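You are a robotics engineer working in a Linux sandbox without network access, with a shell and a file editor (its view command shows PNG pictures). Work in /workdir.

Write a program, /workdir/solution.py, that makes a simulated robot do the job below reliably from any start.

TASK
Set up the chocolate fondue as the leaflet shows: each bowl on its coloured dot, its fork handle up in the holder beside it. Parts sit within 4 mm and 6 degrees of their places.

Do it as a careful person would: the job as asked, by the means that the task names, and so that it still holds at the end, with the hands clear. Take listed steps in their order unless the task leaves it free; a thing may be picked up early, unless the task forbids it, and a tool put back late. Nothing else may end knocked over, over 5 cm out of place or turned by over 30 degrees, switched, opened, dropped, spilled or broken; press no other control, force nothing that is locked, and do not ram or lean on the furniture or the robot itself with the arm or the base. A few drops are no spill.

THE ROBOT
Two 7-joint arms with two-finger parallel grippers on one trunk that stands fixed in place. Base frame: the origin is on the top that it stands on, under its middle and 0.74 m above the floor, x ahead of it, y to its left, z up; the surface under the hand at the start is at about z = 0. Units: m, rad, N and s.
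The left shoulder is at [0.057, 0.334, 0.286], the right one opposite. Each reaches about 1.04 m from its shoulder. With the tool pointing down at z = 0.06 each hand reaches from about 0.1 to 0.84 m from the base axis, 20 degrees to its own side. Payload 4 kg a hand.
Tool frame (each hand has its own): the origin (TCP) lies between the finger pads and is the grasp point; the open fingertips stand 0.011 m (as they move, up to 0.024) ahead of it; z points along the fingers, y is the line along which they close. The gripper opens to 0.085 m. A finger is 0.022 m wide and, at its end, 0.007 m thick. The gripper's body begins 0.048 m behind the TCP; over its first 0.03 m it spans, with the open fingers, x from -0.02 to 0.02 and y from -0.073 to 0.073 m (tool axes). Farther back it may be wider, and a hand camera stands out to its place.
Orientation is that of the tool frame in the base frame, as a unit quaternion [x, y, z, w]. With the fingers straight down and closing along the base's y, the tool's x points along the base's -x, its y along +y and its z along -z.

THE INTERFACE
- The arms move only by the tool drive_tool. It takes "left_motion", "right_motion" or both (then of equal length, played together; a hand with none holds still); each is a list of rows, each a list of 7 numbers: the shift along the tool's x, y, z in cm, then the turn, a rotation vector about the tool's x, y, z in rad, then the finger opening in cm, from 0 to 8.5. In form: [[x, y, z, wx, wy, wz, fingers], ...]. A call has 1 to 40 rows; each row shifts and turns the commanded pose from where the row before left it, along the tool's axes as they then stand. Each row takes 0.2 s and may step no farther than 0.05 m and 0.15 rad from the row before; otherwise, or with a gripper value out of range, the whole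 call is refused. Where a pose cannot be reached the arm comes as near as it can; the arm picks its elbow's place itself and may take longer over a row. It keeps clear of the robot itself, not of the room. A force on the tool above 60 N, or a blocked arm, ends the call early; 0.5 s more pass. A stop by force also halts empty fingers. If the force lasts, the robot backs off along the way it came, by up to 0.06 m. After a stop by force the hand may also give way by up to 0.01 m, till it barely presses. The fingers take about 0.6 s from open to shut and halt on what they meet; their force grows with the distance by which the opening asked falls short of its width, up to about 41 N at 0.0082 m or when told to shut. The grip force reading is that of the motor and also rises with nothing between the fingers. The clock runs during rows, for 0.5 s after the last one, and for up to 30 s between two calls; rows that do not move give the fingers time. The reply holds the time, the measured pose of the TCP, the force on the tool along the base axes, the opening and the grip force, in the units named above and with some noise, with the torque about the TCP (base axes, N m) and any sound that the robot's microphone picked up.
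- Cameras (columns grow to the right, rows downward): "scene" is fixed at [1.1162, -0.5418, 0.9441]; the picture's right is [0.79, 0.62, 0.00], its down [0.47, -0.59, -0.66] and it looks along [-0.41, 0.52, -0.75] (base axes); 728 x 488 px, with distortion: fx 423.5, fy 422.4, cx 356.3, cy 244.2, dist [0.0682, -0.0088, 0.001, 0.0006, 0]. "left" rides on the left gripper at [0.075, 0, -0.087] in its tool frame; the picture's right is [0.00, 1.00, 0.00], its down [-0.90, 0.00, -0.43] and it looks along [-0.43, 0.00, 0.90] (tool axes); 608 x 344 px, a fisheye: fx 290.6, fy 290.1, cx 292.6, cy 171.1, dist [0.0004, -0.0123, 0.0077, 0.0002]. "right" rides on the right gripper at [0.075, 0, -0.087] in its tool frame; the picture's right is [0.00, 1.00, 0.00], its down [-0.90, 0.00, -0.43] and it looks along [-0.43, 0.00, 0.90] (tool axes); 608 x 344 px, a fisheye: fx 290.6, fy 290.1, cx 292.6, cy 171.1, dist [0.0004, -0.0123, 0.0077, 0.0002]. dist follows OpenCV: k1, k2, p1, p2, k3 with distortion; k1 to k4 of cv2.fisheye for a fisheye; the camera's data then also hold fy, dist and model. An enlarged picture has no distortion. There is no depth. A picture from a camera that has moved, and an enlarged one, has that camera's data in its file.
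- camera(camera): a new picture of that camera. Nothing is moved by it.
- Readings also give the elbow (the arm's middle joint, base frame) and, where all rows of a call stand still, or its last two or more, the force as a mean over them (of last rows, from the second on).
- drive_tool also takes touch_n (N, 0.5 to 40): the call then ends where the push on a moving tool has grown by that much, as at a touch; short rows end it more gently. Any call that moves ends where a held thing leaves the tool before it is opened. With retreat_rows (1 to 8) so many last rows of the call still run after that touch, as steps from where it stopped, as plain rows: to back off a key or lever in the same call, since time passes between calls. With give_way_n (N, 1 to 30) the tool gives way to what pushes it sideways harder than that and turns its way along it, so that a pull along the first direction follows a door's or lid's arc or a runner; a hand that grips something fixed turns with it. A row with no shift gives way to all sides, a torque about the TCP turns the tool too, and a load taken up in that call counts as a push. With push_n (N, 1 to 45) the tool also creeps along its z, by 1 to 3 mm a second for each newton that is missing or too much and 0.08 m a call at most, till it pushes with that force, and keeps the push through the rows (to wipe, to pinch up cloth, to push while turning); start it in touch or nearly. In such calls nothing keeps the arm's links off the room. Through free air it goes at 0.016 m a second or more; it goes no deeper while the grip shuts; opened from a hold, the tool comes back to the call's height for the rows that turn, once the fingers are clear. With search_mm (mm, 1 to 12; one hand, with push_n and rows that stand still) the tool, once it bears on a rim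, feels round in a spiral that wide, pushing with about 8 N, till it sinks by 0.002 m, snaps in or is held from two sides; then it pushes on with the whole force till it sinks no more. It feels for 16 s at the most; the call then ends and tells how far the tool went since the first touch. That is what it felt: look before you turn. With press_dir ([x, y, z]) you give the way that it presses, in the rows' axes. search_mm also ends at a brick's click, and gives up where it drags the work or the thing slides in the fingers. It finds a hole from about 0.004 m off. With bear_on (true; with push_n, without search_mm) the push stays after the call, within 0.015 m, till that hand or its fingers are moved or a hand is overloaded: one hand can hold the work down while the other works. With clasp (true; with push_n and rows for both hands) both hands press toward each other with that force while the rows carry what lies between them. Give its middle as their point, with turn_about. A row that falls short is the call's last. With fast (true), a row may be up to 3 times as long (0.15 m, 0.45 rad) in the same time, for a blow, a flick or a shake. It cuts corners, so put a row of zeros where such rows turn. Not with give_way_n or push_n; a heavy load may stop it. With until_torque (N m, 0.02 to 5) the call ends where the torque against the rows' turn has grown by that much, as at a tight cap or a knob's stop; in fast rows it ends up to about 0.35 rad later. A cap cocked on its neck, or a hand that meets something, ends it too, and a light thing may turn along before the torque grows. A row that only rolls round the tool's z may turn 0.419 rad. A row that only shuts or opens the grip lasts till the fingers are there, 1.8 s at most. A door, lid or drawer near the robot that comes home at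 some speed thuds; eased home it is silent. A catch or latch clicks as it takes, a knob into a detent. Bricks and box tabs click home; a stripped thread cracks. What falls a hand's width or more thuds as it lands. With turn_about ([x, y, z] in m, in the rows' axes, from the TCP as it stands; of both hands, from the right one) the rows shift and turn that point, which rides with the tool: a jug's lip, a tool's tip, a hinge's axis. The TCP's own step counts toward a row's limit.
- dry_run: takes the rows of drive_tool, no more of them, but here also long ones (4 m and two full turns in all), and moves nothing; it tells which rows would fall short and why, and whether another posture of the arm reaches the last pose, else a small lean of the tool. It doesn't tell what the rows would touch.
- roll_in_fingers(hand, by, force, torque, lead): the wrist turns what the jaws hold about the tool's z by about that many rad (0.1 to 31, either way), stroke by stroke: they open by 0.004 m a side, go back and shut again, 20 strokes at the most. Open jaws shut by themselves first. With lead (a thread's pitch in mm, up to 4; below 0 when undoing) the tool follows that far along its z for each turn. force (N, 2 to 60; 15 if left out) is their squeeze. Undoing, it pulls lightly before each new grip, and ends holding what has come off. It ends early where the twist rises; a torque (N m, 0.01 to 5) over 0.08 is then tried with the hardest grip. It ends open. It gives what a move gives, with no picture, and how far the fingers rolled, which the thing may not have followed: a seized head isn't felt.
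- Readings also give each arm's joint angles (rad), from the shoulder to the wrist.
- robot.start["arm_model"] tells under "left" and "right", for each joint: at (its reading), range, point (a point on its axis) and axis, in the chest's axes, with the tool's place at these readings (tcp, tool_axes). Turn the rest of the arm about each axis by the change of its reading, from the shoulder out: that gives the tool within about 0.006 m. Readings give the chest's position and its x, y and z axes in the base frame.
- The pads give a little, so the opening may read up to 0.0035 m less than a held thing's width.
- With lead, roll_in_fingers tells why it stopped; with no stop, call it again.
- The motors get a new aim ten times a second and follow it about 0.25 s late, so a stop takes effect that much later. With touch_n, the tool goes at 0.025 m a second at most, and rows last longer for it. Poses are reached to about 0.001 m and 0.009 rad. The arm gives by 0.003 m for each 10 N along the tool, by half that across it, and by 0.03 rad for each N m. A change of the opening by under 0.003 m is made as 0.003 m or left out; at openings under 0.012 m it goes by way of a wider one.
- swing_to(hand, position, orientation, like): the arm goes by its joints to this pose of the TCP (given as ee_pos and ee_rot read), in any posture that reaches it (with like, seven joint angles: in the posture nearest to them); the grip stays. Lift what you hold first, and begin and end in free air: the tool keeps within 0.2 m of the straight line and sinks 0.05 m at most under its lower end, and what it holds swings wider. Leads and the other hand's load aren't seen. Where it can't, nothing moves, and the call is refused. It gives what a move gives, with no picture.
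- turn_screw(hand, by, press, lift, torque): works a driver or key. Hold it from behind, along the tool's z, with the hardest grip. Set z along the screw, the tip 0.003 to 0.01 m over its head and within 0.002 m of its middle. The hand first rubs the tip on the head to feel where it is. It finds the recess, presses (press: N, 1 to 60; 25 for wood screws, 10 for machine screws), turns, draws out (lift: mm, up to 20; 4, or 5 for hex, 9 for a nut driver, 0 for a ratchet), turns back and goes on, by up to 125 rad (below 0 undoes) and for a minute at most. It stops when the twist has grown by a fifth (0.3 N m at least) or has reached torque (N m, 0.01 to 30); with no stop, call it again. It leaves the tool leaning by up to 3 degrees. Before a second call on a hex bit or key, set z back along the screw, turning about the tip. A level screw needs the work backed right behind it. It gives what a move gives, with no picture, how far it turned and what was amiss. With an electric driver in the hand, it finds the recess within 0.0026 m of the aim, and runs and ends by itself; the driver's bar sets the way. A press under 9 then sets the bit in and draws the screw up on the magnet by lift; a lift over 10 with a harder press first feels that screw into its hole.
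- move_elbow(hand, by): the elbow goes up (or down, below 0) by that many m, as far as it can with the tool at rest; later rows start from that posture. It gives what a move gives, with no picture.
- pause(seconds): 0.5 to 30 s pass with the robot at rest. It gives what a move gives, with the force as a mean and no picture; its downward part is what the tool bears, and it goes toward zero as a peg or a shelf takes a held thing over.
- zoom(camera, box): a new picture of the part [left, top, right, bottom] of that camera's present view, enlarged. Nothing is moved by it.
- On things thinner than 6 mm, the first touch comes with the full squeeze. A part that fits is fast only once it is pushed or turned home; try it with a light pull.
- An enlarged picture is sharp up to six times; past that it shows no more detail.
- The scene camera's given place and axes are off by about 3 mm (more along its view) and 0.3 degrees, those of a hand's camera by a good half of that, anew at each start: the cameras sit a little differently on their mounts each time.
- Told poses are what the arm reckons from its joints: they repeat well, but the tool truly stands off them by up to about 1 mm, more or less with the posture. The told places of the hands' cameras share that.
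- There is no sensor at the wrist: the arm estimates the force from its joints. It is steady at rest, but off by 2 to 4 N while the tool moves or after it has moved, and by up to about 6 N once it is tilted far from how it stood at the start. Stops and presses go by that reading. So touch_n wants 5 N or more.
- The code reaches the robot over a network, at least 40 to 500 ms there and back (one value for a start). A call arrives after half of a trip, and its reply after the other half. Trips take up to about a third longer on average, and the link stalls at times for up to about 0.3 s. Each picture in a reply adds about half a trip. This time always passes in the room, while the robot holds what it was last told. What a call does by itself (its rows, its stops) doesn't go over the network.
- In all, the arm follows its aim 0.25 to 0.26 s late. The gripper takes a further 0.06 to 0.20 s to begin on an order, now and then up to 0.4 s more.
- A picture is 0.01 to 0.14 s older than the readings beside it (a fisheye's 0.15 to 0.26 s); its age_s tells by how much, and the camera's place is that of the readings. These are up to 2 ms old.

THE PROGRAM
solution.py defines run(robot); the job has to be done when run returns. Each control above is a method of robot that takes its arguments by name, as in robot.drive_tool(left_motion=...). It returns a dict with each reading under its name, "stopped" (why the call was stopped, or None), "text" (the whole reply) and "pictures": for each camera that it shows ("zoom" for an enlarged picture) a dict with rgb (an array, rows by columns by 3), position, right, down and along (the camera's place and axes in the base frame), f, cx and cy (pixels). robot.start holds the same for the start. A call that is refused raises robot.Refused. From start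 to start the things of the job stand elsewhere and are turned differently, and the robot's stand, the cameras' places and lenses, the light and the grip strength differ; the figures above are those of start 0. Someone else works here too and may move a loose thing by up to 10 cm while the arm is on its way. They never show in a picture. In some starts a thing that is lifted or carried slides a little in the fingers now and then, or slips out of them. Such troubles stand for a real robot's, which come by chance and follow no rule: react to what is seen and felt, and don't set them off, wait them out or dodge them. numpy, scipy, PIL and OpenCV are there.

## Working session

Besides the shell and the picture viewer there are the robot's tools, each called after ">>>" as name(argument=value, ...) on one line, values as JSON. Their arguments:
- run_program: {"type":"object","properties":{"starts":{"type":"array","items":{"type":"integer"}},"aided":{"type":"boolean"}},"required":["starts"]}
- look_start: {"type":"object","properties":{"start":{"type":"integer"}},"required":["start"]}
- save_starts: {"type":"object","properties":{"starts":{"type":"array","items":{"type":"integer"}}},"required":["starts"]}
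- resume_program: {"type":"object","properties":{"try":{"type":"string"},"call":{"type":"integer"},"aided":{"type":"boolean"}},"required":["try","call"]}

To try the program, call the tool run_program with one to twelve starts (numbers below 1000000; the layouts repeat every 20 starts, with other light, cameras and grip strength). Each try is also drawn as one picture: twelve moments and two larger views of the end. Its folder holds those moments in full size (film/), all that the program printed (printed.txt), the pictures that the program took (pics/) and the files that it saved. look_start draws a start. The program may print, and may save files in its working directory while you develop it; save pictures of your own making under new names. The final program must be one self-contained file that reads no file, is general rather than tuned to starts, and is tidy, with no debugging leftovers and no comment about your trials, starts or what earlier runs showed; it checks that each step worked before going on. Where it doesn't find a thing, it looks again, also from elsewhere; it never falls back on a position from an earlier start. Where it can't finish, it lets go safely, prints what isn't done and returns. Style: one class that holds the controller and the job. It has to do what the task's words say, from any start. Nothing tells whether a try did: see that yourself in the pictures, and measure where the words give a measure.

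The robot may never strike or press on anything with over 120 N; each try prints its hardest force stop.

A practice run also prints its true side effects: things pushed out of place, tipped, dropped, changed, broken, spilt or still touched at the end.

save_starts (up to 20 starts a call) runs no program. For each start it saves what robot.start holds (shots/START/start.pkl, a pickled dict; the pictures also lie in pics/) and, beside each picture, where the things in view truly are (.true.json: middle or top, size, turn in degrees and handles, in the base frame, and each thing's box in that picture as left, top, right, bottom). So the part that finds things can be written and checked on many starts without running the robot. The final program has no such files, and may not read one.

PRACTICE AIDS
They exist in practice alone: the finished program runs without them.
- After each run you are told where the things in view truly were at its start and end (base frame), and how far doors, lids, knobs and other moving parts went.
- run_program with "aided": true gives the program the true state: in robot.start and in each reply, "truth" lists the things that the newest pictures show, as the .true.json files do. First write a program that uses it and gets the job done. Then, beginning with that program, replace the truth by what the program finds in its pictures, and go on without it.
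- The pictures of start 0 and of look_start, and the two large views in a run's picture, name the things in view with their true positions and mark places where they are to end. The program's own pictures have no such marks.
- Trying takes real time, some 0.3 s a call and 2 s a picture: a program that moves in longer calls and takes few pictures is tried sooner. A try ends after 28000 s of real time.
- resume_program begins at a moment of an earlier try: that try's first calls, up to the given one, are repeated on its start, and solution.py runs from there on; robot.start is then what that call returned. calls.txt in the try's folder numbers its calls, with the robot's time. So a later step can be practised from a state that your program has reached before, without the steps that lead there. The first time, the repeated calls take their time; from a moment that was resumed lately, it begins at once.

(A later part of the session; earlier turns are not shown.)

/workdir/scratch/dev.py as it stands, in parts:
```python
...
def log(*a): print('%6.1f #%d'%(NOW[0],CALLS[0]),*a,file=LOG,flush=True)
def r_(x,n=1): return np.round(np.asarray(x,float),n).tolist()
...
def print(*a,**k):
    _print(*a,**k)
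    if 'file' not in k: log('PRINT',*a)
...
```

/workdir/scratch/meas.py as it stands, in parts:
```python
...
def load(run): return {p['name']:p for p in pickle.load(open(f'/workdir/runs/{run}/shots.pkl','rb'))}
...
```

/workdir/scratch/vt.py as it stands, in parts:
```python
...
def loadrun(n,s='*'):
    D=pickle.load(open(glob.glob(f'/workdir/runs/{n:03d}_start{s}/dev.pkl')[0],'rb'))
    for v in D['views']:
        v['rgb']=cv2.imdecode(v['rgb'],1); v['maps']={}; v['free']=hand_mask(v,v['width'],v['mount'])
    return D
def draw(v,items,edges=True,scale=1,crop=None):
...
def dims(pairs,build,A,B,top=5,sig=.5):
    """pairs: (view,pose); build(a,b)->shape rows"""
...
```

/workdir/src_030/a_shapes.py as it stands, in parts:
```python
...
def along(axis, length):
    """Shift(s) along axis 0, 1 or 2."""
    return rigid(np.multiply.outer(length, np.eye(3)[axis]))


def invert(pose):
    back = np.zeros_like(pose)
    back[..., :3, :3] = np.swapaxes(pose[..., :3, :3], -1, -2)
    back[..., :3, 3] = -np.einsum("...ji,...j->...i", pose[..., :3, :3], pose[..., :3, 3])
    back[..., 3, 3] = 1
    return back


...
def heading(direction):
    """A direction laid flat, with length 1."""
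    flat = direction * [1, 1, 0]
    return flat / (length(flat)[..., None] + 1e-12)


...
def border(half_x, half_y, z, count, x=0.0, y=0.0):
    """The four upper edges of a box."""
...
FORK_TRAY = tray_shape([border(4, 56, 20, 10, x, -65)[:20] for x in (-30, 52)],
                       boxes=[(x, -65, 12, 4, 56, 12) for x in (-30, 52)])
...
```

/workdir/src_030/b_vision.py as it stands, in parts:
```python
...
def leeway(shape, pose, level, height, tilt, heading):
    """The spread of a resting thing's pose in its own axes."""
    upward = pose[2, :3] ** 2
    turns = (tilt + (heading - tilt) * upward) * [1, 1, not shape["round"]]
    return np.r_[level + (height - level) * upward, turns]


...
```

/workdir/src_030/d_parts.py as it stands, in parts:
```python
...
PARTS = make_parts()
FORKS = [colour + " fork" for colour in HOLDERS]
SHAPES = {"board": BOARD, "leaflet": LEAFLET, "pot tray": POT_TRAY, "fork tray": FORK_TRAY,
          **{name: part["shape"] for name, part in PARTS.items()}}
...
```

```bash
cd /workdir; ls -la runs/030_start210 | head -20; ls runs | tail -14; grep -l "truly" runs/030_start210/* 2>/dev/null; df -h /workdir | tail -1
```

```text
total 43448
drwxr-xr-x  4 agent agent     4096 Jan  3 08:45 .
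drwxr-xr-x 49 agent agent     4096 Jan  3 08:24 ..
-rw-r--r--  1 agent agent    10078 Jan  1  1970 calls.txt
-rw-r--r--  1 agent agent 42787848 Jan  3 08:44 dev.pkl
drwxr-xr-x  2 agent agent     4096 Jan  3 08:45 film
-rw-r--r--  1 agent agent  1494360 Jan  1  1970 film.png
-rw-r--r--  1 agent agent    67339 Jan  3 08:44 log.txt
drwxr-xr-x  2 agent agent    12288 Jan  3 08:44 pics
-rw-r--r--  1 agent agent      352 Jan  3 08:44 printed.txt
-rw-r--r--  1 agent agent    89620 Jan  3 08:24 solution.py
027_start165
027_start23
027_start28
029_start1
030_start201
030_start206
030_start209
030_start210
030_start212
030_start213
030_start214
030_start215
030_start216
030_start217
/dev/vda        252G  3.1G   79G   4% /
```

```bash
cd /workdir && for d in runs/030*; do echo "== $d"; grep -h "placed.*fork\|leaflet" $d/log.txt | sed 's/.*placed //; s/ fork//; s/.* leaflet \[[^]]*\]//; s/ d \[.*//' | tr '\n' ';'; echo; done
```

```text
== runs/030_start201
 e0.91 p0.94 s0.53;red True 2.4mm 1.1deg ;green True 3.0mm 1.0deg ;blue False 9.3mm 7.8deg ;blue False 9.6mm 7.8deg ;blue False 9.6mm 7.8deg ;blue True 3.5mm 1.6deg ;yellow False 4.0mm 1.6deg ;yellow False 4.5mm 1.7deg ;yellow False 4.5mm 1.7deg ;yellow False 9.4mm 7.9deg ;yellow False 9.3mm 7.8deg ;yellow False 9.3mm 7.8deg ;yellow True 3.1mm 0.9deg ;
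== runs/030_start206
 e0.95 p0.97 s0.55;red False 5.5mm 4.0deg ;red False 5.2mm 4.1deg ;red False 5.2mm 4.1deg ;red True 3.6mm 0.9deg ;green True 3.1mm 1.3deg ;blue True 2.5mm 1.0deg ;yellow True 3.2mm 1.3deg ;
== runs/030_start209
 e0.94 p0.91 s0.56;red True 3.0mm 0.8deg ;green True 3.2mm 1.6deg ;blue True 3.4mm 1.1deg ;yellow False 8.2mm 6.7deg ;yellow False 8.1mm 6.8deg ;yellow False 8.1mm 6.8deg ;yellow True 3.6mm 1.9deg ;
== runs/030_start210
 e0.84 p0.81 s0.35;red False 8.5mm 7.4deg ;red False 8.6mm 7.3deg ;red False 8.6mm 7.3deg ;red False 8.6mm 7.3deg ;red False 8.6mm 7.3deg ;red False 8.6mm 7.3deg ;red False 8.6mm 7.3deg ;red False 8.6mm 7.3deg ;red False 8.6mm 7.3deg ;green True 2.7mm 0.7deg ;blue True 3.0mm 0.9deg ;yellow True 2.5mm 1.3deg ;red False 8.0mm 7.3deg ;red True 2.6mm 0.5deg ;
== runs/030_start212
 e0.74 p0.91 s0.41;red False 4.5mm 4.0deg ;red False 4.6mm 4.0deg ;red False 4.6mm 4.0deg ;red False 4.8mm 1.5deg ;red False 4.7mm 1.4deg ;red False 4.7mm 1.4deg ;red False 4.0mm 3.1deg ;red False 4.9mm 3.0deg ;red False 4.9mm 3.0deg ;red False 4.7mm 1.5deg ;red False 4.7mm 1.2deg ;red False 4.7mm 1.2deg ;red True 3.4mm 2.1deg ;green True 3.3mm 1.6deg ;blue True 3.8mm 1.5deg ;yellow False 4.1mm 1.7deg ;yellow True 3.7mm 1.7deg ;
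== runs/030_start213
 e0.90 p0.80 s0.61;red False 9.4mm 7.2deg ;red False 8.9mm 7.6deg ;red False 8.9mm 7.6deg ;red True 2.9mm 1.0deg ;green False 4.8mm 4.1deg ;green False 4.8mm 4.1deg ;green False 4.8mm 4.1deg ;green True 3.4mm 1.3deg ;blue False 5.2mm 4.3deg ;blue False 5.3mm 4.2deg ;blue False 5.3mm 4.2deg ;blue True 3.9mm 1.7deg ;yellow True 3.9mm 2.0deg ;
== runs/030_start214
 e0.91 p0.98 s0.54;red True 3.0mm 1.0deg ;green True 1.6mm 0.2deg ;blue True 1.9mm 1.1deg ;yellow True 3.0mm 0.9deg ;
== runs/030_start215
 e0.87 p0.93 s0.76;red False 5.2mm 3.7deg ;red False 5.2mm 3.7deg ;red False 5.2mm 3.7deg ;red False 4.5mm 2.5deg ;red False 4.4mm 2.4deg ;red False 4.4mm 2.4deg ;red True 3.0mm 1.3deg ;green False 4.3mm 2.8deg ;green False 4.6mm 2.8deg ;green False 4.6mm 2.8deg ;green True 3.4mm 0.6deg ;blue False 3.9mm 1.0deg ;blue True 3.9mm 1.0deg ;yellow True 2.3mm 1.0deg ;
== runs/030_start216
 e0.76 p1.00 s0.35;red False 4.5mm 4.2deg ;red False 4.9mm 3.9deg ;red False 4.9mm 3.9deg ;red True 1.6mm 1.2deg ;green True 3.1mm 1.9deg ;blue True 2.7mm 1.2deg ;yellow False 8.5mm 7.4deg ;yellow False 9.2mm 7.5deg ;yellow False 9.2mm 7.5deg ;yellow True 2.6mm 0.9deg ;
== runs/030_start217
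 e0.95 p0.82 s0.53;red True 3.2mm 1.5deg ;green True 2.7mm 0.9deg ;blue True 3.6mm 1.0deg ;yellow True 2.7mm 0.8deg ;
```

```bash
cd /workdir && cat > scratch/score.py <<'E'
"""lines: start  bx by yaw  then red,green,yellow,blue: bowl x y fork x y (mm)"""
import sys,numpy as np
D=np.array([(40,-112),(76,-70),(-40,-112),(-76,-70),(-40,112),(-76,70),(40,112),(76,70)])@[1,1j]
for l in sys.stdin:
    a=list(map(float,l.split()))
    if not a: continue
    p=np.reshape(a[4:],(-1,2))@[1,1j]-complex(*a[1:3]); y=np.radians(a[3]-90)
    fit=np.angle((p[::2]*D[::2].conj()).sum()*np.exp(-1j*y)); 
    e=abs(p-D*np.exp(1j*y)); e2=abs(p-D*np.exp(1j*(y+np.clip(fit,-.0087,.0087))))
    print(int(a[0]),'bowls',e2[::2].round(1),'forks',e[1::2].round(1),'with yaw from bowls',e2[1::2].round(1))
E
python3 scratch/score.py <<'E'
201 480 -10 90 521 -122 555 -82 440 -122 404 -83 440 102 406 62 520 103 556 57
206 456 -3 86 487 -118 528 -76 408 -112 374 -70 425 112 384 70 504 106 537 59
209 578 -1 92 623 -111 656 -70 543 -113 505 -77 534 110 498 64 614 113 651 69
210 471 -12 89 509 -124 544 -85 429 -123 393 -83 432 101 395 57 513 100 548 54
212 480 -10 90 521 -122 559 -77 440 -123 404 -83 440 101 401 57 520 103 556 57
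213 580 -10 90 620 -121 656 -77 540 -121 504 -83 541 102 502 57 620 103 655 63
214 400 33 90 441 -78 475 -38 362 -79 324 -39 359 145 321 100 439 146 475 101
215 580 -10 90 620 -122 655 -83 540 -122 504 -77 540 103 503 58 621 103 656 57
216 480 -14 91 522 -126 559 -80 442 -128 403 -89 438 96 404 56 518 98 555 54
217 508 40 89 547 -73 582 -34 467 -71 431 -32 469 153 431 109 550 151 585 106
E
```

```text
201 bowls [0.7 0.3 0.3 0.9] forks [2.2 3.  2.8 3. ] with yaw from bowls [2.5 2.8 3.1 3.2]
206 bowls [0.5 0.5 0.5 0.5] forks [2.4 2.8 2.4 2.5] with yaw from bowls [3.  3.1 3.  2. ]
209 bowls [0.7 1.6 0.7 0.7] forks [1.7 3.4 2.8 2.7] with yaw from bowls [2.1 3.1 2.4 2.9]
210 bowls [0.7 0.5 0.8 0.7] forks [2.4 2.5 2.6 2.7] with yaw from bowls [2.7 2.4 2.4 2.8]
212 bowls [0.6 1.  1.  1. ] forks [4.2 3.  4.2 3. ] with yaw from bowls [3.8 2.7 3.8 3.3]
213 bowls [1.1 1.  0.9 1.1] forks [3.  3.  3.6 3.2] with yaw from bowls [3.1 3.1 3.7 3.3]
214 bowls [0.6 1.1 0.4 0.7] forks [1.4 2.  4.2 2.2] with yaw from bowls [2.3 1.5 3.3 2.7]
215 bowls [0.2 0.2 0.9 1.3] forks [3.2 3.  2.2 3. ] with yaw from bowls [3.  2.9 2.4 2.9]
216 bowls [0.8 1.3 1.2 0.7] forks [3.2 4.3 1.8 3.3] with yaw from bowls [3.1 4.3 1.9 3.4]
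217 bowls [0.7 0.6 0.7 0.8] forks [2.8 3.3 3.2 2.7] with yaw from bowls [3.2 3.  2.7 3. ]
```

```bash
cd /workdir && cat > scratch/fk.py <<'E'
import sys,re; sys.path.insert(0,'/workdir/scratch')
from vt import *
rows=[]
for d in sys.argv[1:]:
    try: D=pickle.load(open(d+'/dev.pkl','rb'))
    except Exception: continue
    L=open(d+'/log.txt').read().split('\n'); mode=None
    for i,l in enumerate(L):
        if 'STAND_FORK' in l or 'RIGHT_FORK' in l: mode=l.split()[2][0]; dr=[]; res=None
        m=re.search(r'drive \w \d+ (\{.*\})? ?(\[[^]]*\])',l)
        if m and mode in ('S','R'): dr.append(eval(m[2]))
        if 'CHECK' in l and mode in ('S','R'):
            dr=np.array(dr); w=heading(dr[-2]-dr[-3] if mode=='S' else dr[-3]-dr[-4]); mode+='c'
        m=re.search(r' m(\d+) (\w+ fork) (\[.*?\])',l)
        if m and mode in ('Sc','Rc'):
            M=D['meas'][int(m[1])]
            if M['spread'][0]<.003: res=M
        if mode in ('Sc','Rc') and ('INSTALL' in l or 'REVIEW' in l or 'real' in l) and res:
            P=res['result']['pose']; pl=res['pose']['board']@PARTS[res['name']]['place']; B=np.array([w,np.cross([0,0,1],w)])
            o=lambda h: B@(P[:3,3]+h*P[:3,2]-pl[:3,3]-h*pl[:3,2])*1000
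            rows.append((mode[0],d.split('start')[1],res['name'].split()[0],o(0),o(.031),o(.0855),o(.155),res['result']['edge'])); mode=None
for r in sorted(rows,key=lambda r:(r[0],r[6][0])): print('%s %s %-6s'%r[:3],'foot %5.1f %5.1f | head %5.1f %5.1f | mid %5.1f %5.1f | handle %5.1f %5.1f'%tuple(np.r_[r[3:7]]),'e%.2f'%r[7])
E
python3 scratch/fk.py runs/030* runs/027*
```

```text
R 201 yellow foot   2.3   0.2 | head  -1.9   0.2 | mid  -9.3   0.2 | handle -18.7   0.2 e0.78
R 100 green  foot   2.8   0.0 | head  -1.5  -0.0 | mid  -9.0  -0.1 | handle -18.6  -0.1 e0.78
R 216 red    foot  -0.4  -0.2 | head   0.3  -0.1 | mid   1.5  -0.1 | handle   3.0   0.0 e0.81
R 210 red    foot   1.7  -0.3 | head   2.0  -0.3 | mid   2.5  -0.2 | handle   3.2  -0.2 e0.84
R 100 green  foot   1.7  -0.5 | head   2.0  -0.4 | mid   2.6  -0.2 | handle   3.4  -0.0 e0.77
R 144 green  foot   1.1   0.1 | head   1.6   0.2 | mid   2.5   0.3 | handle   3.6   0.4 e0.80
R 216 yellow foot   1.3  -0.0 | head   1.8   0.1 | mid   2.6   0.3 | handle   3.6   0.5 e0.73
R 144 blue   foot   2.0  -0.2 | head   2.3  -0.2 | mid   2.9  -0.2 | handle   3.6  -0.3 e0.81
R 122 red    foot   1.7   0.5 | head   2.1   0.3 | mid   2.9   0.1 | handle   3.9  -0.2 e0.79
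R 213 red    foot   1.3   0.3 | head   1.9   0.1 | mid   2.9  -0.1 | handle   4.1  -0.4 e0.83
R 215 green  foot   2.5  -0.2 | head   2.8  -0.3 | mid   3.4  -0.4 | handle   4.1  -0.6 e0.76
R 201 yellow foot   1.8  -0.1 | head   2.3  -0.2 | mid   3.1  -0.2 | handle   4.1  -0.3 e0.84
R 215 red    foot   1.2  -0.2 | head   1.8  -0.0 | mid   3.0   0.2 | handle   4.5   0.5 e0.79
R 206 red    foot   2.2   1.1 | head   2.7   1.0 | mid   3.5   0.9 | handle   4.6   0.7 e0.79
R 213 green  foot   1.4   0.6 | head   2.1   0.7 | mid   3.3   0.9 | handle   4.8   1.1 e0.74
R 212 red    foot   0.3   0.0 | head   1.3  -0.5 | mid   3.0  -1.5 | handle   5.2  -2.8 e0.77
R 201 blue   foot   1.1   0.5 | head   2.0   0.4 | mid   3.5   0.2 | handle   5.5   0.0 e0.83
R 28 green  foot   1.4  -0.2 | head   2.3  -0.1 | mid   3.8   0.0 | handle   5.8   0.2 e0.77
R 209 yellow foot   0.8  -0.1 | head   1.8  -0.1 | mid   3.5  -0.2 | handle   5.8  -0.3 e0.79
R 213 blue   foot   1.3   0.4 | head   2.2   0.4 | mid   3.9   0.3 | handle   6.0   0.3 e0.70
R 212 red    foot   3.0   0.2 | head   3.6   0.1 | mid   4.7  -0.3 | handle   6.1  -0.6 e0.73
R 100 green  foot   1.5   0.8 | head   2.4   0.7 | mid   4.1   0.4 | handle   6.3  -0.0 e0.70
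R 212 red    foot   2.7   0.1 | head   3.4   0.1 | mid   4.7  -0.1 | handle   6.3  -0.2 e0.75
R 144 green  foot   1.3   0.7 | head   2.4   0.7 | mid   4.2   0.5 | handle   6.7   0.4 e0.69
R 215 red    foot   0.8   0.7 | head   2.1   0.6 | mid   4.4   0.4 | handle   7.3   0.1 e0.78
R 212 red    foot   0.4  -0.5 | head   2.0  -0.6 | mid   4.9  -0.7 | handle   8.5  -0.8 e0.79
S 201 blue   foot   2.0  -0.3 | head  -2.2  -0.7 | mid  -9.5  -1.4 | handle -18.9  -2.3 e0.74
S 100 green  foot   2.6   0.0 | head  -1.6  -0.2 | mid  -9.0  -0.7 | handle -18.5  -1.3 e0.76
S 210 red    foot   2.3  -0.3 | head  -1.6   0.2 | mid  -8.5   1.0 | handle -17.2   2.0 e0.79
S 209 yellow foot   2.1  -0.3 | head  -1.6  -0.2 | mid  -8.1  -0.0 | handle -16.3   0.2 e0.76
S 212 red    foot   0.5  -1.3 | head   0.4   0.8 | mid   0.2   4.6 | handle  -0.1   9.4 e0.82
S 144 green  foot   0.4   0.4 | head   0.3  -1.9 | mid   0.2  -5.9 | handle   0.0 -11.0 e0.75
S 213 green  foot   0.5   1.3 | head   0.4  -0.9 | mid   0.3  -4.8 | handle   0.0  -9.8 e0.78
S 28 yellow foot   1.6   0.5 | head   1.4   0.4 | mid   0.9   0.1 | handle   0.3  -0.3 e0.83
S 206 red    foot   0.2  -0.9 | head   0.3   1.3 | mid   0.4   5.2 | handle   0.5  10.2 e0.80
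S 216 red    foot   0.2  -0.9 | head   0.4   1.2 | mid   0.6   4.9 | handle   1.0   9.6 e0.77
S 214 green  foot   1.8   0.5 | head   1.7   0.4 | mid   1.5   0.3 | handle   1.2   0.2 e0.80
S 213 blue   foot   0.2  -1.1 | head   0.5   1.2 | mid   1.0   5.2 | handle   1.7  10.3 e0.81
S 165 yellow foot   2.0  -0.4 | head   2.1  -0.4 | mid   2.3  -0.2 | handle   2.6  -0.1 e0.84
S 215 red    foot  -0.6   0.2 | head   0.1  -1.7 | mid   1.4  -5.0 | handle   3.0  -9.3 e0.78
S 214 blue   foot   0.2   0.1 | head   0.8   0.1 | mid   1.9   0.1 | handle   3.2   0.2 e0.74
S 215 yellow foot   0.8  -0.0 | head   1.4   0.0 | mid   2.3   0.1 | handle   3.5   0.1 e0.83
S 210 green  foot   1.6   0.4 | head   2.0   0.4 | mid   2.7   0.5 | handle   3.6   0.6 e0.83
S 165 red    foot   1.5   0.4 | head   1.9   0.3 | mid   2.7   0.1 | handle   3.6  -0.0 e0.83
S 217 green  foot   1.3  -0.0 | head   1.8   0.2 | mid   2.6   0.5 | handle   3.7   0.9 e0.77
S 201 red    foot   0.7   0.2 | head   1.3   0.2 | mid   2.4   0.2 | handle   3.7   0.3 e0.79
S 206 blue   foot   1.1  -0.4 | head   1.6  -0.3 | mid   2.5  -0.1 | handle   3.7   0.2 e0.87
S 217 yellow foot   1.5  -0.2 | head   2.0  -0.1 | mid   2.7   0.1 | handle   3.7   0.4 e0.82
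S 216 green  foot   0.8   0.4 | head   1.4  -0.4 | mid   2.4  -1.9 | handle   3.8  -3.9 e0.81
S 201 green  foot   1.3   0.7 | head   1.9   0.8 | mid   2.7   1.1 | handle   3.9   1.4 e0.77
S 209 red    foot   1.7   0.0 | head   2.2  -0.0 | mid   2.9  -0.1 | handle   3.9  -0.2 e0.83
S 214 yellow foot   1.7   0.3 | head   2.2   0.4 | mid   3.0   0.5 | handle   4.0   0.7 e0.81
S 210 blue   foot   1.6  -0.7 | head   2.1  -0.7 | mid   2.9  -0.7 | handle   4.0  -0.8 e0.85
S 23 blue   foot   1.5  -0.0 | head   2.0  -0.1 | mid   2.9  -0.2 | handle   4.0  -0.4 e0.85
S 122 yellow foot   1.8  -1.0 | head   2.2  -0.9 | mid   3.0  -0.7 | handle   4.0  -0.4 e0.86
S 210 yellow foot   0.6  -0.1 | head   1.3  -0.1 | mid   2.5  -0.3 | handle   4.0  -0.5 e0.86
S 216 blue   foot   0.8   0.8 | head   1.4   0.7 | mid   2.6   0.5 | handle   4.1   0.3 e0.74
S 23 yellow foot   1.0   0.9 | head   1.6   0.7 | mid   2.7   0.4 | handle   4.1  -0.0 e0.74
S 100 yellow foot   1.6  -0.4 | head   2.1  -0.3 | mid   3.0  -0.1 | handle   4.1   0.1 e0.86
S 214 red    foot   1.5  -0.4 | head   2.1  -0.5 | mid   3.0  -0.5 | handle   4.2  -0.5 e0.77
S 23 red    foot   1.6  -0.1 | head   2.1  -0.1 | mid   3.1  -0.0 | handle   4.3   0.1 e0.78
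S 100 red    foot   1.0  -0.4 | head   1.7  -0.3 | mid   2.9  -0.3 | handle   4.4  -0.3 e0.82
S 206 green  foot   1.0   0.8 | head   1.7   0.9 | mid   2.9   1.0 | handle   4.4   1.2 e0.81
S 23 green  foot   1.5   0.1 | head   2.1   0.1 | mid   3.2   0.1 | handle   4.5   0.0 e0.77
S 206 yellow foot   1.0  -1.5 | head   1.7  -1.4 | mid   2.9  -1.2 | handle   4.5  -0.9 e0.86
S 100 blue   foot   0.4  -0.3 | head   1.2  -0.2 | mid   2.7   0.1 | handle   4.6   0.4 e0.86
S 209 blue   foot   1.7   0.8 | head   2.3   0.8 | mid   3.3   0.8 | handle   4.7   0.8 e0.85
S 217 blue   foot   2.1  -0.5 | head   2.7  -0.5 | mid   3.6  -0.6 | handle   4.7  -0.8 e0.79
S 165 blue   foot   1.1   0.1 | head   1.9  -0.0 | mid   3.1  -0.2 | handle   4.8  -0.5 e0.83
S 144 red    foot   1.0  -0.4 | head   1.7  -0.5 | mid   3.1  -0.8 | handle   4.8  -1.2 e0.75
S 122 green  foot   1.4   0.9 | head   2.1   0.9 | mid   3.4   1.1 | handle   4.9   1.3 e0.80
S 217 red    foot   1.0   0.1 | head   1.8   0.1 | mid   3.2   0.0 | handle   5.0  -0.0 e0.82
S 215 blue   foot   2.4  -0.1 | head   2.9  -0.0 | mid   3.8   0.1 | handle   5.0   0.2 e0.76
S 209 green  foot   0.8  -0.1 | head   1.6  -0.1 | mid   3.2  -0.0 | handle   5.1   0.1 e0.84
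S 144 yellow foot   0.8  -0.1 | head   1.7  -0.2 | mid   3.2  -0.5 | handle   5.1  -0.7 e0.81
S 212 green  foot   0.9   0.1 | head   1.7   0.3 | mid   3.2   0.5 | handle   5.1   0.9 e0.76
S 28 green  foot   2.6  -0.8 | head   3.2  -0.6 | mid   4.1  -0.3 | handle   5.4   0.2 e0.79
S 28 red    foot   1.8   0.5 | head   2.5   0.4 | mid   3.8   0.4 | handle   5.5   0.3 e0.75
S 212 blue   foot   1.5  -0.1 | head   2.3  -0.0 | mid   3.7   0.1 | handle   5.5   0.3 e0.81
S 28 blue   foot   1.2  -0.0 | head   2.1   0.2 | mid   3.6   0.5 | handle   5.6   0.9 e0.79
S 212 yellow foot   1.1   0.2 | head   2.0   0.2 | mid   3.6   0.2 | handle   5.7   0.2 e0.78
S 165 green  foot   0.9   0.3 | head   2.0   0.3 | mid   3.8   0.3 | handle   6.1   0.3 e0.81
S 213 yellow foot   1.0  -1.1 | head   2.0  -0.7 | mid   3.9  -0.1 | handle   6.2   0.8 e0.86
S 144 blue   foot   1.4   0.3 | head   2.4   0.3 | mid   4.1   0.3 | handle   6.3   0.4 e0.81
S 122 blue   foot   0.3  -0.4 | head   1.6  -0.3 | mid   3.7   0.0 | handle   6.5   0.4 e0.83
S 201 yellow foot   2.1  -0.5 | head   3.0  -0.3 | mid   4.5   0.1 | handle   6.5   0.6 e0.79
S 122 red    foot   0.5  -1.0 | head   1.7  -0.7 | mid   3.9  -0.2 | handle   6.7   0.5 e0.72
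S 215 green  foot   0.4  -0.4 | head   1.9  -0.4 | mid   4.6  -0.5 | handle   8.0  -0.5 e0.77
S 213 red    foot  -2.3  -0.9 | head   1.7   0.0 | mid   8.7   1.7 | handle  17.7   3.9 e0.76
S 216 yellow foot  -2.0  -0.5 | head   1.9  -1.2 | mid   8.9  -2.5 | handle  17.7  -4.1 e0.82
```

```bash
cd /workdir && grep -n -A14 -m1 "RIGHT_FORK" runs/030_start210/log.txt | cut -c1-170; grep -h -A12 "RIGHT_FORK" runs/030*/log.txt runs/027*/log.txt | grep " board \[" | awk '{print $6,$7,$8}' | tr '\n' ';'; grep -B22 -A6 -m1 "didn't close" runs/030_start215/log.txt | cut -c1-170
```

```text
505: 675.4 #295 RIGHT_FORK red fork
506- 683.2 #296    drive l 18  [419.0, 420.0, 319.0] err [-0.6, 0.5, -1.0] 0.006 w0.0 F [0.2, -0.8, -0.2] [-0.1, 0.2, 0.1, 1.7, -0.0, 1.3, 1.9]
507- 683.2 #296    elbow left [-0.13, 0.15, 0.15, 1.65, -0.03, 1.34, 1.85]
508- 687.4 #297    drive r 16  [532.0, -48.0, 226.0] err [-0.4, 0.6, -0.2] 0.007 w85.3 F [-1.1, -0.8, 0.6] [0.9, 0.6, 0.1, 1.5, 0.6, 1.1, 1.3]
509- 687.4 #298   m157 board [63] e0.12 p0.00 s0.06 d [-0.2, -0.2, 0.0] [-0.0, 0.0, -0.0] 
510- 687.4 #298   m158 board [63] e0.06 p0.39 s0.11 d [1.5, -35.8, -0.0] [0.0, 0.0, -1.1] 
511- 687.4 #298   m159 board [63] e0.08 p0.39 s0.15 d [-0.2, -0.0, -0.0] [0.0, 0.0, -0.0] 
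512- 687.4 #298 PRINT red fork: the board is not where it was
513- 687.4 #298 INSTALL red fork
514- 687.4 #298  placed red fork False 8.6mm 7.3deg 
515- 687.4 #298 RIGHT_FORK red fork
516- 690.8 #299    drive r 3  [534.0, -49.0, 227.0] err [0.6, -0.2, 0.7] 0.007 w85.3 F [-1.0, 0.3, -0.1] 
517- 690.8 #300   m160 board [64] e0.14 p0.00 s0.06 d [-0.2, -0.1, -0.0] [-0.0, 0.0, -0.0] 
518- 690.8 #300   m161 board [64] e0.08 p0.38 s0.14 d [7.3, -43.1, -0.1] [0.0, 0.0, -1.5] 
519- 690.8 #300   m162 board [64] e0.09 p0.39 s0.19 d [-0.0, -0.2, 0.0] [-0.0, -0.0, 0.0] 
e0.45 p0.47 s0.16;e0.46 p0.47 s0.16;e0.78 p0.19 s0.28;e0.68 p0.00 s0.25;e0.68 p0.00 s0.25;e0.22 p0.23 s0.08;e0.22 p0.24 s0.08;e0.69 p0.58 s0.26;e0.69 p0.58 s0.26;e0.12 p0.00 s0.06;e0.06 p0.39 s0.11;e0.08 p0.39 s0.15;e0.14 p0.00 s0.06;e0.08 p0.38 s0.14;e0.09 p0.39 s0.19;e0.12 p0.00 s0.06;e0.08 p0.38 s0.12;e0.10 p0.38 s0.16;e0.14 p0.00 s0.06;e0.06 p0.39 s0.12;e0.07 p0.39 s0.16;e0.12 p0.00 s0.06;e0.06 p0.39 s0.12;e0.08 p0.39 s0.16;e0.12 p0.00 s0.06;e0.08 p0.40 s0.12;e0.07 p0.40 s0.16;e0.11 p0.00 s0.06;e0.08 p0.40 s0.11;e0.10 p0.40 s0.16;e0.72 p0.72 s0.26;e0.72 p0.72 s0.26;e0.22 p0.23 s0.08;e0.22 p0.23 s0.08;e0.26 p0.48 s0.10;e0.26 p0.48 s0.10;e0.18 p0.23 s0.07;e0.18 p0.23 s0.07;e0.26 p0.48 s0.10;e0.26 p0.48 s0.10;e0.22 p0.00 s0.08;e0.22 p0.00 s0.08;e0.81 p0.20 s0.32;e0.22 p0.01 s0.08;e0.22 p0.01 s0.08;e0.33 p0.22 s0.12;e0.33 p0.22 s0.12;e0.58 p0.42 s0.21;e0.58 p0.42 s0.21;e0.52 p0.46 s0.20;e0.53 p0.46 s0.21;e0.22 p0.24 s0.08;e0.23 p0.24 s0.08;e0.71 p0.40 s0.29;e0.70 p0.40 s0.29;e0.68 p0.34 s0.26;e0.68 p0.34 s0.26;e0.50 p0.48 s0.20;e0.50 p0.48 s0.20;e0.80 p0.78 s0.36;e0.82 p0.64 s0.35;e0.78 p0.21 s0.32;e0.75 p0.21 s0.30;e0.24 p0.15 s0.10;e0.25 p0.15 s0.10;e0.85 p0.49 s0.36; 531.9 #272 CHECK left blue bowl
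 533.8 #273    drive l 6  [612.0, 117.0, 152.0] err [-0.2, -0.5, -0.5] 0.005 w68.4 F [-0.5, 0.4, -0.5] 
 534.8 #274    drive l 1  [612.0, 117.0, 152.0] err [0.0, -0.1, 0.0] 0.000 w85.1 F [-0.4, 0.6, -0.5] 
 539.0 #276    drive l 16  [610.0, 93.0, 153.0] err [-0.8, 0.3, -0.3] 0.007 w85.1 F [-0.1, 0.2, -1.6] [0.6, 0.7, 0.0, 1.3, 0.3, 1.0, 1.7]
 539.0 #277   m150 board [57, 58] e0.36 p0.32 s0.14 d [-0.3, 0.1, 0.1] [-0.0, -0.0, -0.0] 
 539.0 #277   m151 board [57, 58] e0.36 p0.32 s0.14 d [-0.4, 0.1, 0.1] [0.0, -0.0, -0.1] 
 539.0 #277   m152 blue bowl [57, 58] e0.90 p1.00 s0.99 d [0.4, 0.0, 0.6] [-0.2, -0.2, 0.0] 
 539.0 #277  placed blue bowl True 0.7mm 0.6deg 
 539.0 #277 INSTALL red fork
 539.0 #277 TAKE red fork
 539.0 #277    elbow left [0.56, 0.74, 0.02, 1.31, 0.32, 1.01, 1.73]
 539.0 #277  plan left red fork 0.015 3.5 0.5s (np.int64(24), np.int64(2))
 547.1 #278    drive l 24  [675.0, 287.0, 110.0] err [0.4, 0.2, 0.5] 0.008 w85.1 F [-0.8, -1.0, -0.1] [0.2, 1.0, 0.4, 0.9, -0.3, 1.4, 0.2]
 547.1 #279   m153 green fork [59] e0.80 p0.95 s0.88 d [-1.4, 1.5, 0.3] [0.0, -0.0, -0.6] 
 547.1 #279   m154 red fork [59] e0.77 p0.78 s0.89 d [-0.7, 1.1, 0.3] [0.0, 0.0, 0.3] 
 547.1 #279   m155 yellow fork [59] e0.86 p0.80 s0.91 d [-0.8, -0.4, 0.4] [0.0, 0.0, 0.7] 
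 547.1 #279   m156 blue fork [59] e0.80 p0.80 s0.90 d [-0.6, 2.7, 0.2] [-0.0, -0.0, -0.5] 
 549.2 #280    drive l 1  [675.0, 287.0, 110.0] err [-0.2, -0.3, -0.8] 0.001 w18.4 F [-0.7, -1.0, -0.2] 
 550.8 #281    drive l 4  [669.0, 289.0, 70.0] err [-0.4, 0.1, 0.1] 0.008 w18.4 F [-0.3, 1.1, 0.2] 
 552.8 #282    drive l 7 {'touch_n': 9} [668.0, 289.0, 52.0] err [0.9, 0.1, 0.0] 0.004 w18.4 F [-0.4, 0.9, -0.4] 
 554.5 #283    drive l 5 {'touch_n': 9} [664.0, 289.0, 41.0] err [-0.8, 0.2, 0.3] 0.003 w18.8 F [-0.5, -0.5, 0.6] 
 556.1 #284    drive l 1  [664.0, 290.0, 41.0] err [0.0, 0.2, 0.1] 0.004 w18.8 F [-0.3, 0.5, 0.2] 
 556.1 #284 PRINT red fork: the fingers didn't close on the red fork
 557.7 #285    drive l 1  [664.0, 290.0, 41.0] err [0.0, 0.3, -0.1] 0.002 w25.3 F [-0.4, 0.9, 0.1] 
 559.5 #286    drive l 6  [665.0, 289.0, 87.0] err [0.5, -0.8, 0.8] 0.002 w25.3 F [-0.5, -0.4, -1.0] 
 559.5 #286 INSTALL red fork
 559.5 #286 FIND red fork
 561.6 #287    drive l 7  [644.0, 292.0, 222.0] err [0.6, 0.3, -0.7] 0.006 w25.3 F [-0.6, 0.5, 0.3] 
 563.1 #288    drive l 1  [644.0, 292.0, 221.0] err [0.1, 0.0, -0.4] 0.000 w85.1 F [-0.6, 0.5, 0.2] 
```

```bash
cd /workdir && grep -A60 -m1 "didn't close" runs/030_start215/log.txt | grep -v " m[0-9]* .* e0.[0-5]" | cut -c1-170 | sed -n 8,36p; grep "tray" runs/030_start215/log.txt | grep -v "e0.[0-4]" | cut -c1-150; cd scratch; python3 - <<'E'
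from vt import *
D=loadrun(30,215); m=D['meas'][154]; v=D['views'][59]
cv2.imwrite('a.png',draw(v,[(SHAPES[n],m['pose'][n]) for n in ['fork tray']]+[(SHAPES['red fork'],m['result']['pose'])],False,1.4)[...,::-1])
E
```

```text
 567.1 #290    drive l 16  [647.0, 358.0, 211.0] err [0.1, -0.4, -0.2] 0.004 w85.1 F [-0.5, -0.7, 1.5] [0.1, 0.9, 0.6, 1.0, -0.7, 1.6, -0.9]
 567.1 #291   m160 red fork [60, 61] e0.85 p0.86 s0.85 d [0.8, 4.0, 16.1] [0.0, 0.5, -1.9] 
 567.1 #291   m164 red fork [60, 61] e0.86 p0.86 s0.99 d [-0.2, 4.2, 1.6] [0.0, 0.4, -2.2] 
 567.1 #291   m165 red fork [60, 61] e0.64 p0.32 s0.99 d [-1.0, -8.1, 2.3] [0.1, 0.9, 3.3] 
 567.1 #291  spot red fork True 2.7s [506.5, 301.8, 25.5]
 567.1 #291 TAKE red fork
 571.6 #292    elbow left [-0.09, 0.82, 0.25, 0.98, -0.45, 1.5, -1.05]
 571.6 #292  plan left red fork 0.015 3.5 0.5s (np.int64(24), np.int64(1))
 576.1 #293    drive l 17  [665.0, 292.0, 112.0] err [0.0, 0.4, -0.5] 0.005 w85.1 F [-0.4, 0.1, -0.2] [0.1, 0.9, 0.0, 1.1, -0.0, 1.1, 0.0]
 576.1 #294   m168 green fork [62] e0.76 p0.94 s0.90 d [0.8, 1.2, -0.1] [0.0, 0.0, 0.3] 
 576.1 #294   m169 red fork [62] e0.76 p0.78 s0.99 d [0.2, -1.3, -0.3] [0.0, -0.0, 0.3] 
 576.1 #294   m170 yellow fork [62] e0.86 p0.79 s0.89 d [0.2, -1.5, 0.1] [0.0, -0.0, 1.3] 
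 576.1 #294   m171 blue fork [62] e0.77 p0.80 s0.91 d [0.7, 3.3, -0.0] [-0.0, -0.0, -1.6] 
 578.2 #295    drive l 1  [665.0, 292.0, 113.0] err [0.2, -0.3, 0.4] 0.002 w17.7 F [-0.5, 0.1, -0.3] 
 579.6 #296    drive l 4  [665.0, 290.0, 72.0] err [-0.0, -0.8, -0.8] 0.003 w17.7 F [-0.7, 0.4, 0.5] 
 581.6 #297    drive l 7 {'touch_n': 9} [665.0, 292.0, 55.0] err [-0.1, 0.4, 0.3] 0.003 w17.7 F [-0.5, 0.7, 0.1] 
 583.3 #298    drive l 5 {'touch_n': 9} [665.0, 291.0, 43.0] err [0.2, 0.2, 0.1] 0.007 w17.7 F [-0.4, 1.2, 0.3] 
 584.3 #299    drive l 1  [665.0, 291.0, 42.0] err [-0.2, -0.1, -0.2] 0.000 w11.6 F [-0.5, 0.9, 0.2] 
 586.3 #300    drive l 7  [665.0, 291.0, 98.0] err [0.4, 0.1, 0.6] 0.000 w11.6 F [-1.0, 0.1, -1.3] 
 586.3 #300 PUT left red fork
 596.0 #302    drive l 41  [657.0, -62.0, 249.0] err [0.4, -0.4, -0.6] 0.009 w11.6 F [0.9, -3.2, 1.2] [-0.3, 1.3, -0.9, 1.2, -0.9, 0.9, 2.2]
 599.8 #303    drive r 15  [648.0, -127.0, 274.0] err [0.0, 0.2, -0.7] 0.003 w84.7 F [-0.7, -1.1, -3.5] [0.5, 0.7, 0.7, 1.0, -0.7, 1.5, -1.7]
 603.9 #305    drive r 16  [568.0, -113.0, 254.0] err [0.3, -0.6, 0.5] 0.004 w84.7 F [-1.4, -0.5, -1.4] [1.2, 0.4, 1.0, 1.9, -0.8, 0.5, -2.5]
 603.9 #306   m172 red fork [63, 64] e0.84 p0.64 s0.71 d [-1.0, -1.6, -0.8] [-0.5, 0.2, -0.0] 
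 603.9 #306   m173 board [63, 64] e0.64 p0.29 s0.34 d [-1.0, 0.0, -0.3] [0.0, 0.0, 0.1] 
 603.9 #306   m174 board [63, 64] e0.65 p0.29 s0.34 d [-1.0, -0.0, -0.3] [0.0, 0.0, 0.2] 
 608.4 #307    drive l 7 {'touch_n': 8} [656.0, -61.0, 236.0] err [0.2, -0.4, -0.4] 0.003 w11.6 F [1.5, -2.8, 2.7] 
 609.8 #308    drive l 4 {'touch_n': 8} [656.0, -61.0, 231.0] err [0.0, -0.4, 0.6] 0.003 w11.6 F [0.9, -3.4, 2.9] 
 611.2 #309    drive l 4 {'touch_n': 8} [656.0, -61.0, 226.0] err [0.4, 0.0, -0.5] 0.007 w11.6 F [1.3, -3.6, 2.9] 
  48.5 #24   m8 fork tray [7, 8] e0.70 p0.67 s0.92 d [0.2, -6.3, -0.1] [0.0, 0.3, -0.1] 
  48.5 #24  spot fork tray True 1.3s [597.7, 343.7, 0.5]
  81.7 #37   m44 pot tray [12, 13] e0.68 p0.84 s0.87 d [1.0, 0.4, 0.1] [0.1, 0.2, 1.5] 
  81.7 #37  spot pot tray True 1.1s [661.7, -331.4, 0.3]
```

View /workdir/scratch/a.png

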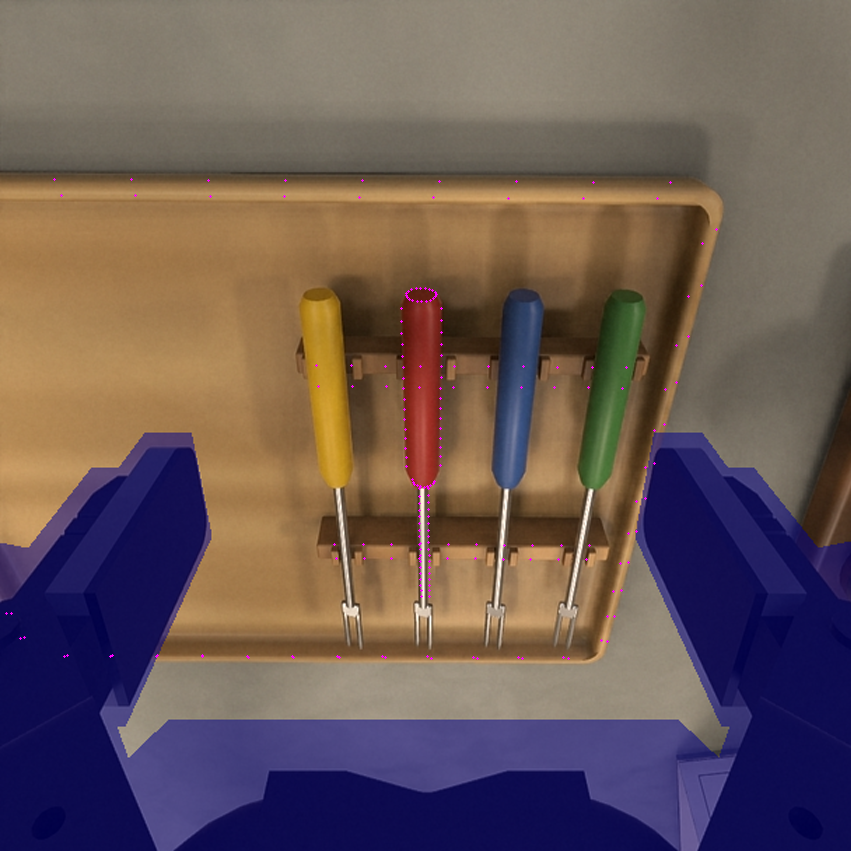

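```bash
cd /workdir/scratch; python3 - <<'E'
from vt import *
pairs=[];ends=[]
for s in (215,201,206,213,217):
    D=loadrun(30,s)
    for m in D['meas']:
        if m['name'] in FORKS and len(m['views'])==1 and abs(m['guess'][2,2])<.2 and 'fork tray' in m['pose']:
            v=D['views'][m['views'][0]]
            if not any(v is p[0] for p in pairs):
                T=m['pose']['fork tray']; T=fit(FORK_TRAY,[v],T,leeway(FORK_TRAY,T,.002,.0003,.002,.01))['pose']; pairs.append((v,T))
            ends.append((invert(T)@m['result']['pose']@along(2,.171))[0,3]*1000)
print(len(pairs),np.round(np.percentile(ends,[5,50,95]),1))
line=lambda a,b: border(0,56,b,20,a,-65)[:20]
for z in (17,): print(dims(pairs,line,np.arange(44,64,.25),np.array([z])))
print(dims(pairs,line,np.arange(-40,-20,.25),np.array([21])))
E
```

```text
31 [82.6 83.3 83.9]
[(59.5, 17.0, np.float64(0.27)), (52.0, 17.0, np.float64(0.15)), (58.25, 17.0, np.float64(0.1)), (63.5, 17.0, np.float64(0.09)), (62.25, 17.0, np.float64(0.09))]
[(-24.75, 21.0, np.float64(0.41)), (-32.25, 21.0, np.float64(0.25)), (-27.75, 21.0, np.float64(0.1)), (-35.25, 21.0, np.float64(0.07)), (-21.25, 21.0, np.float64(0.02))]
```

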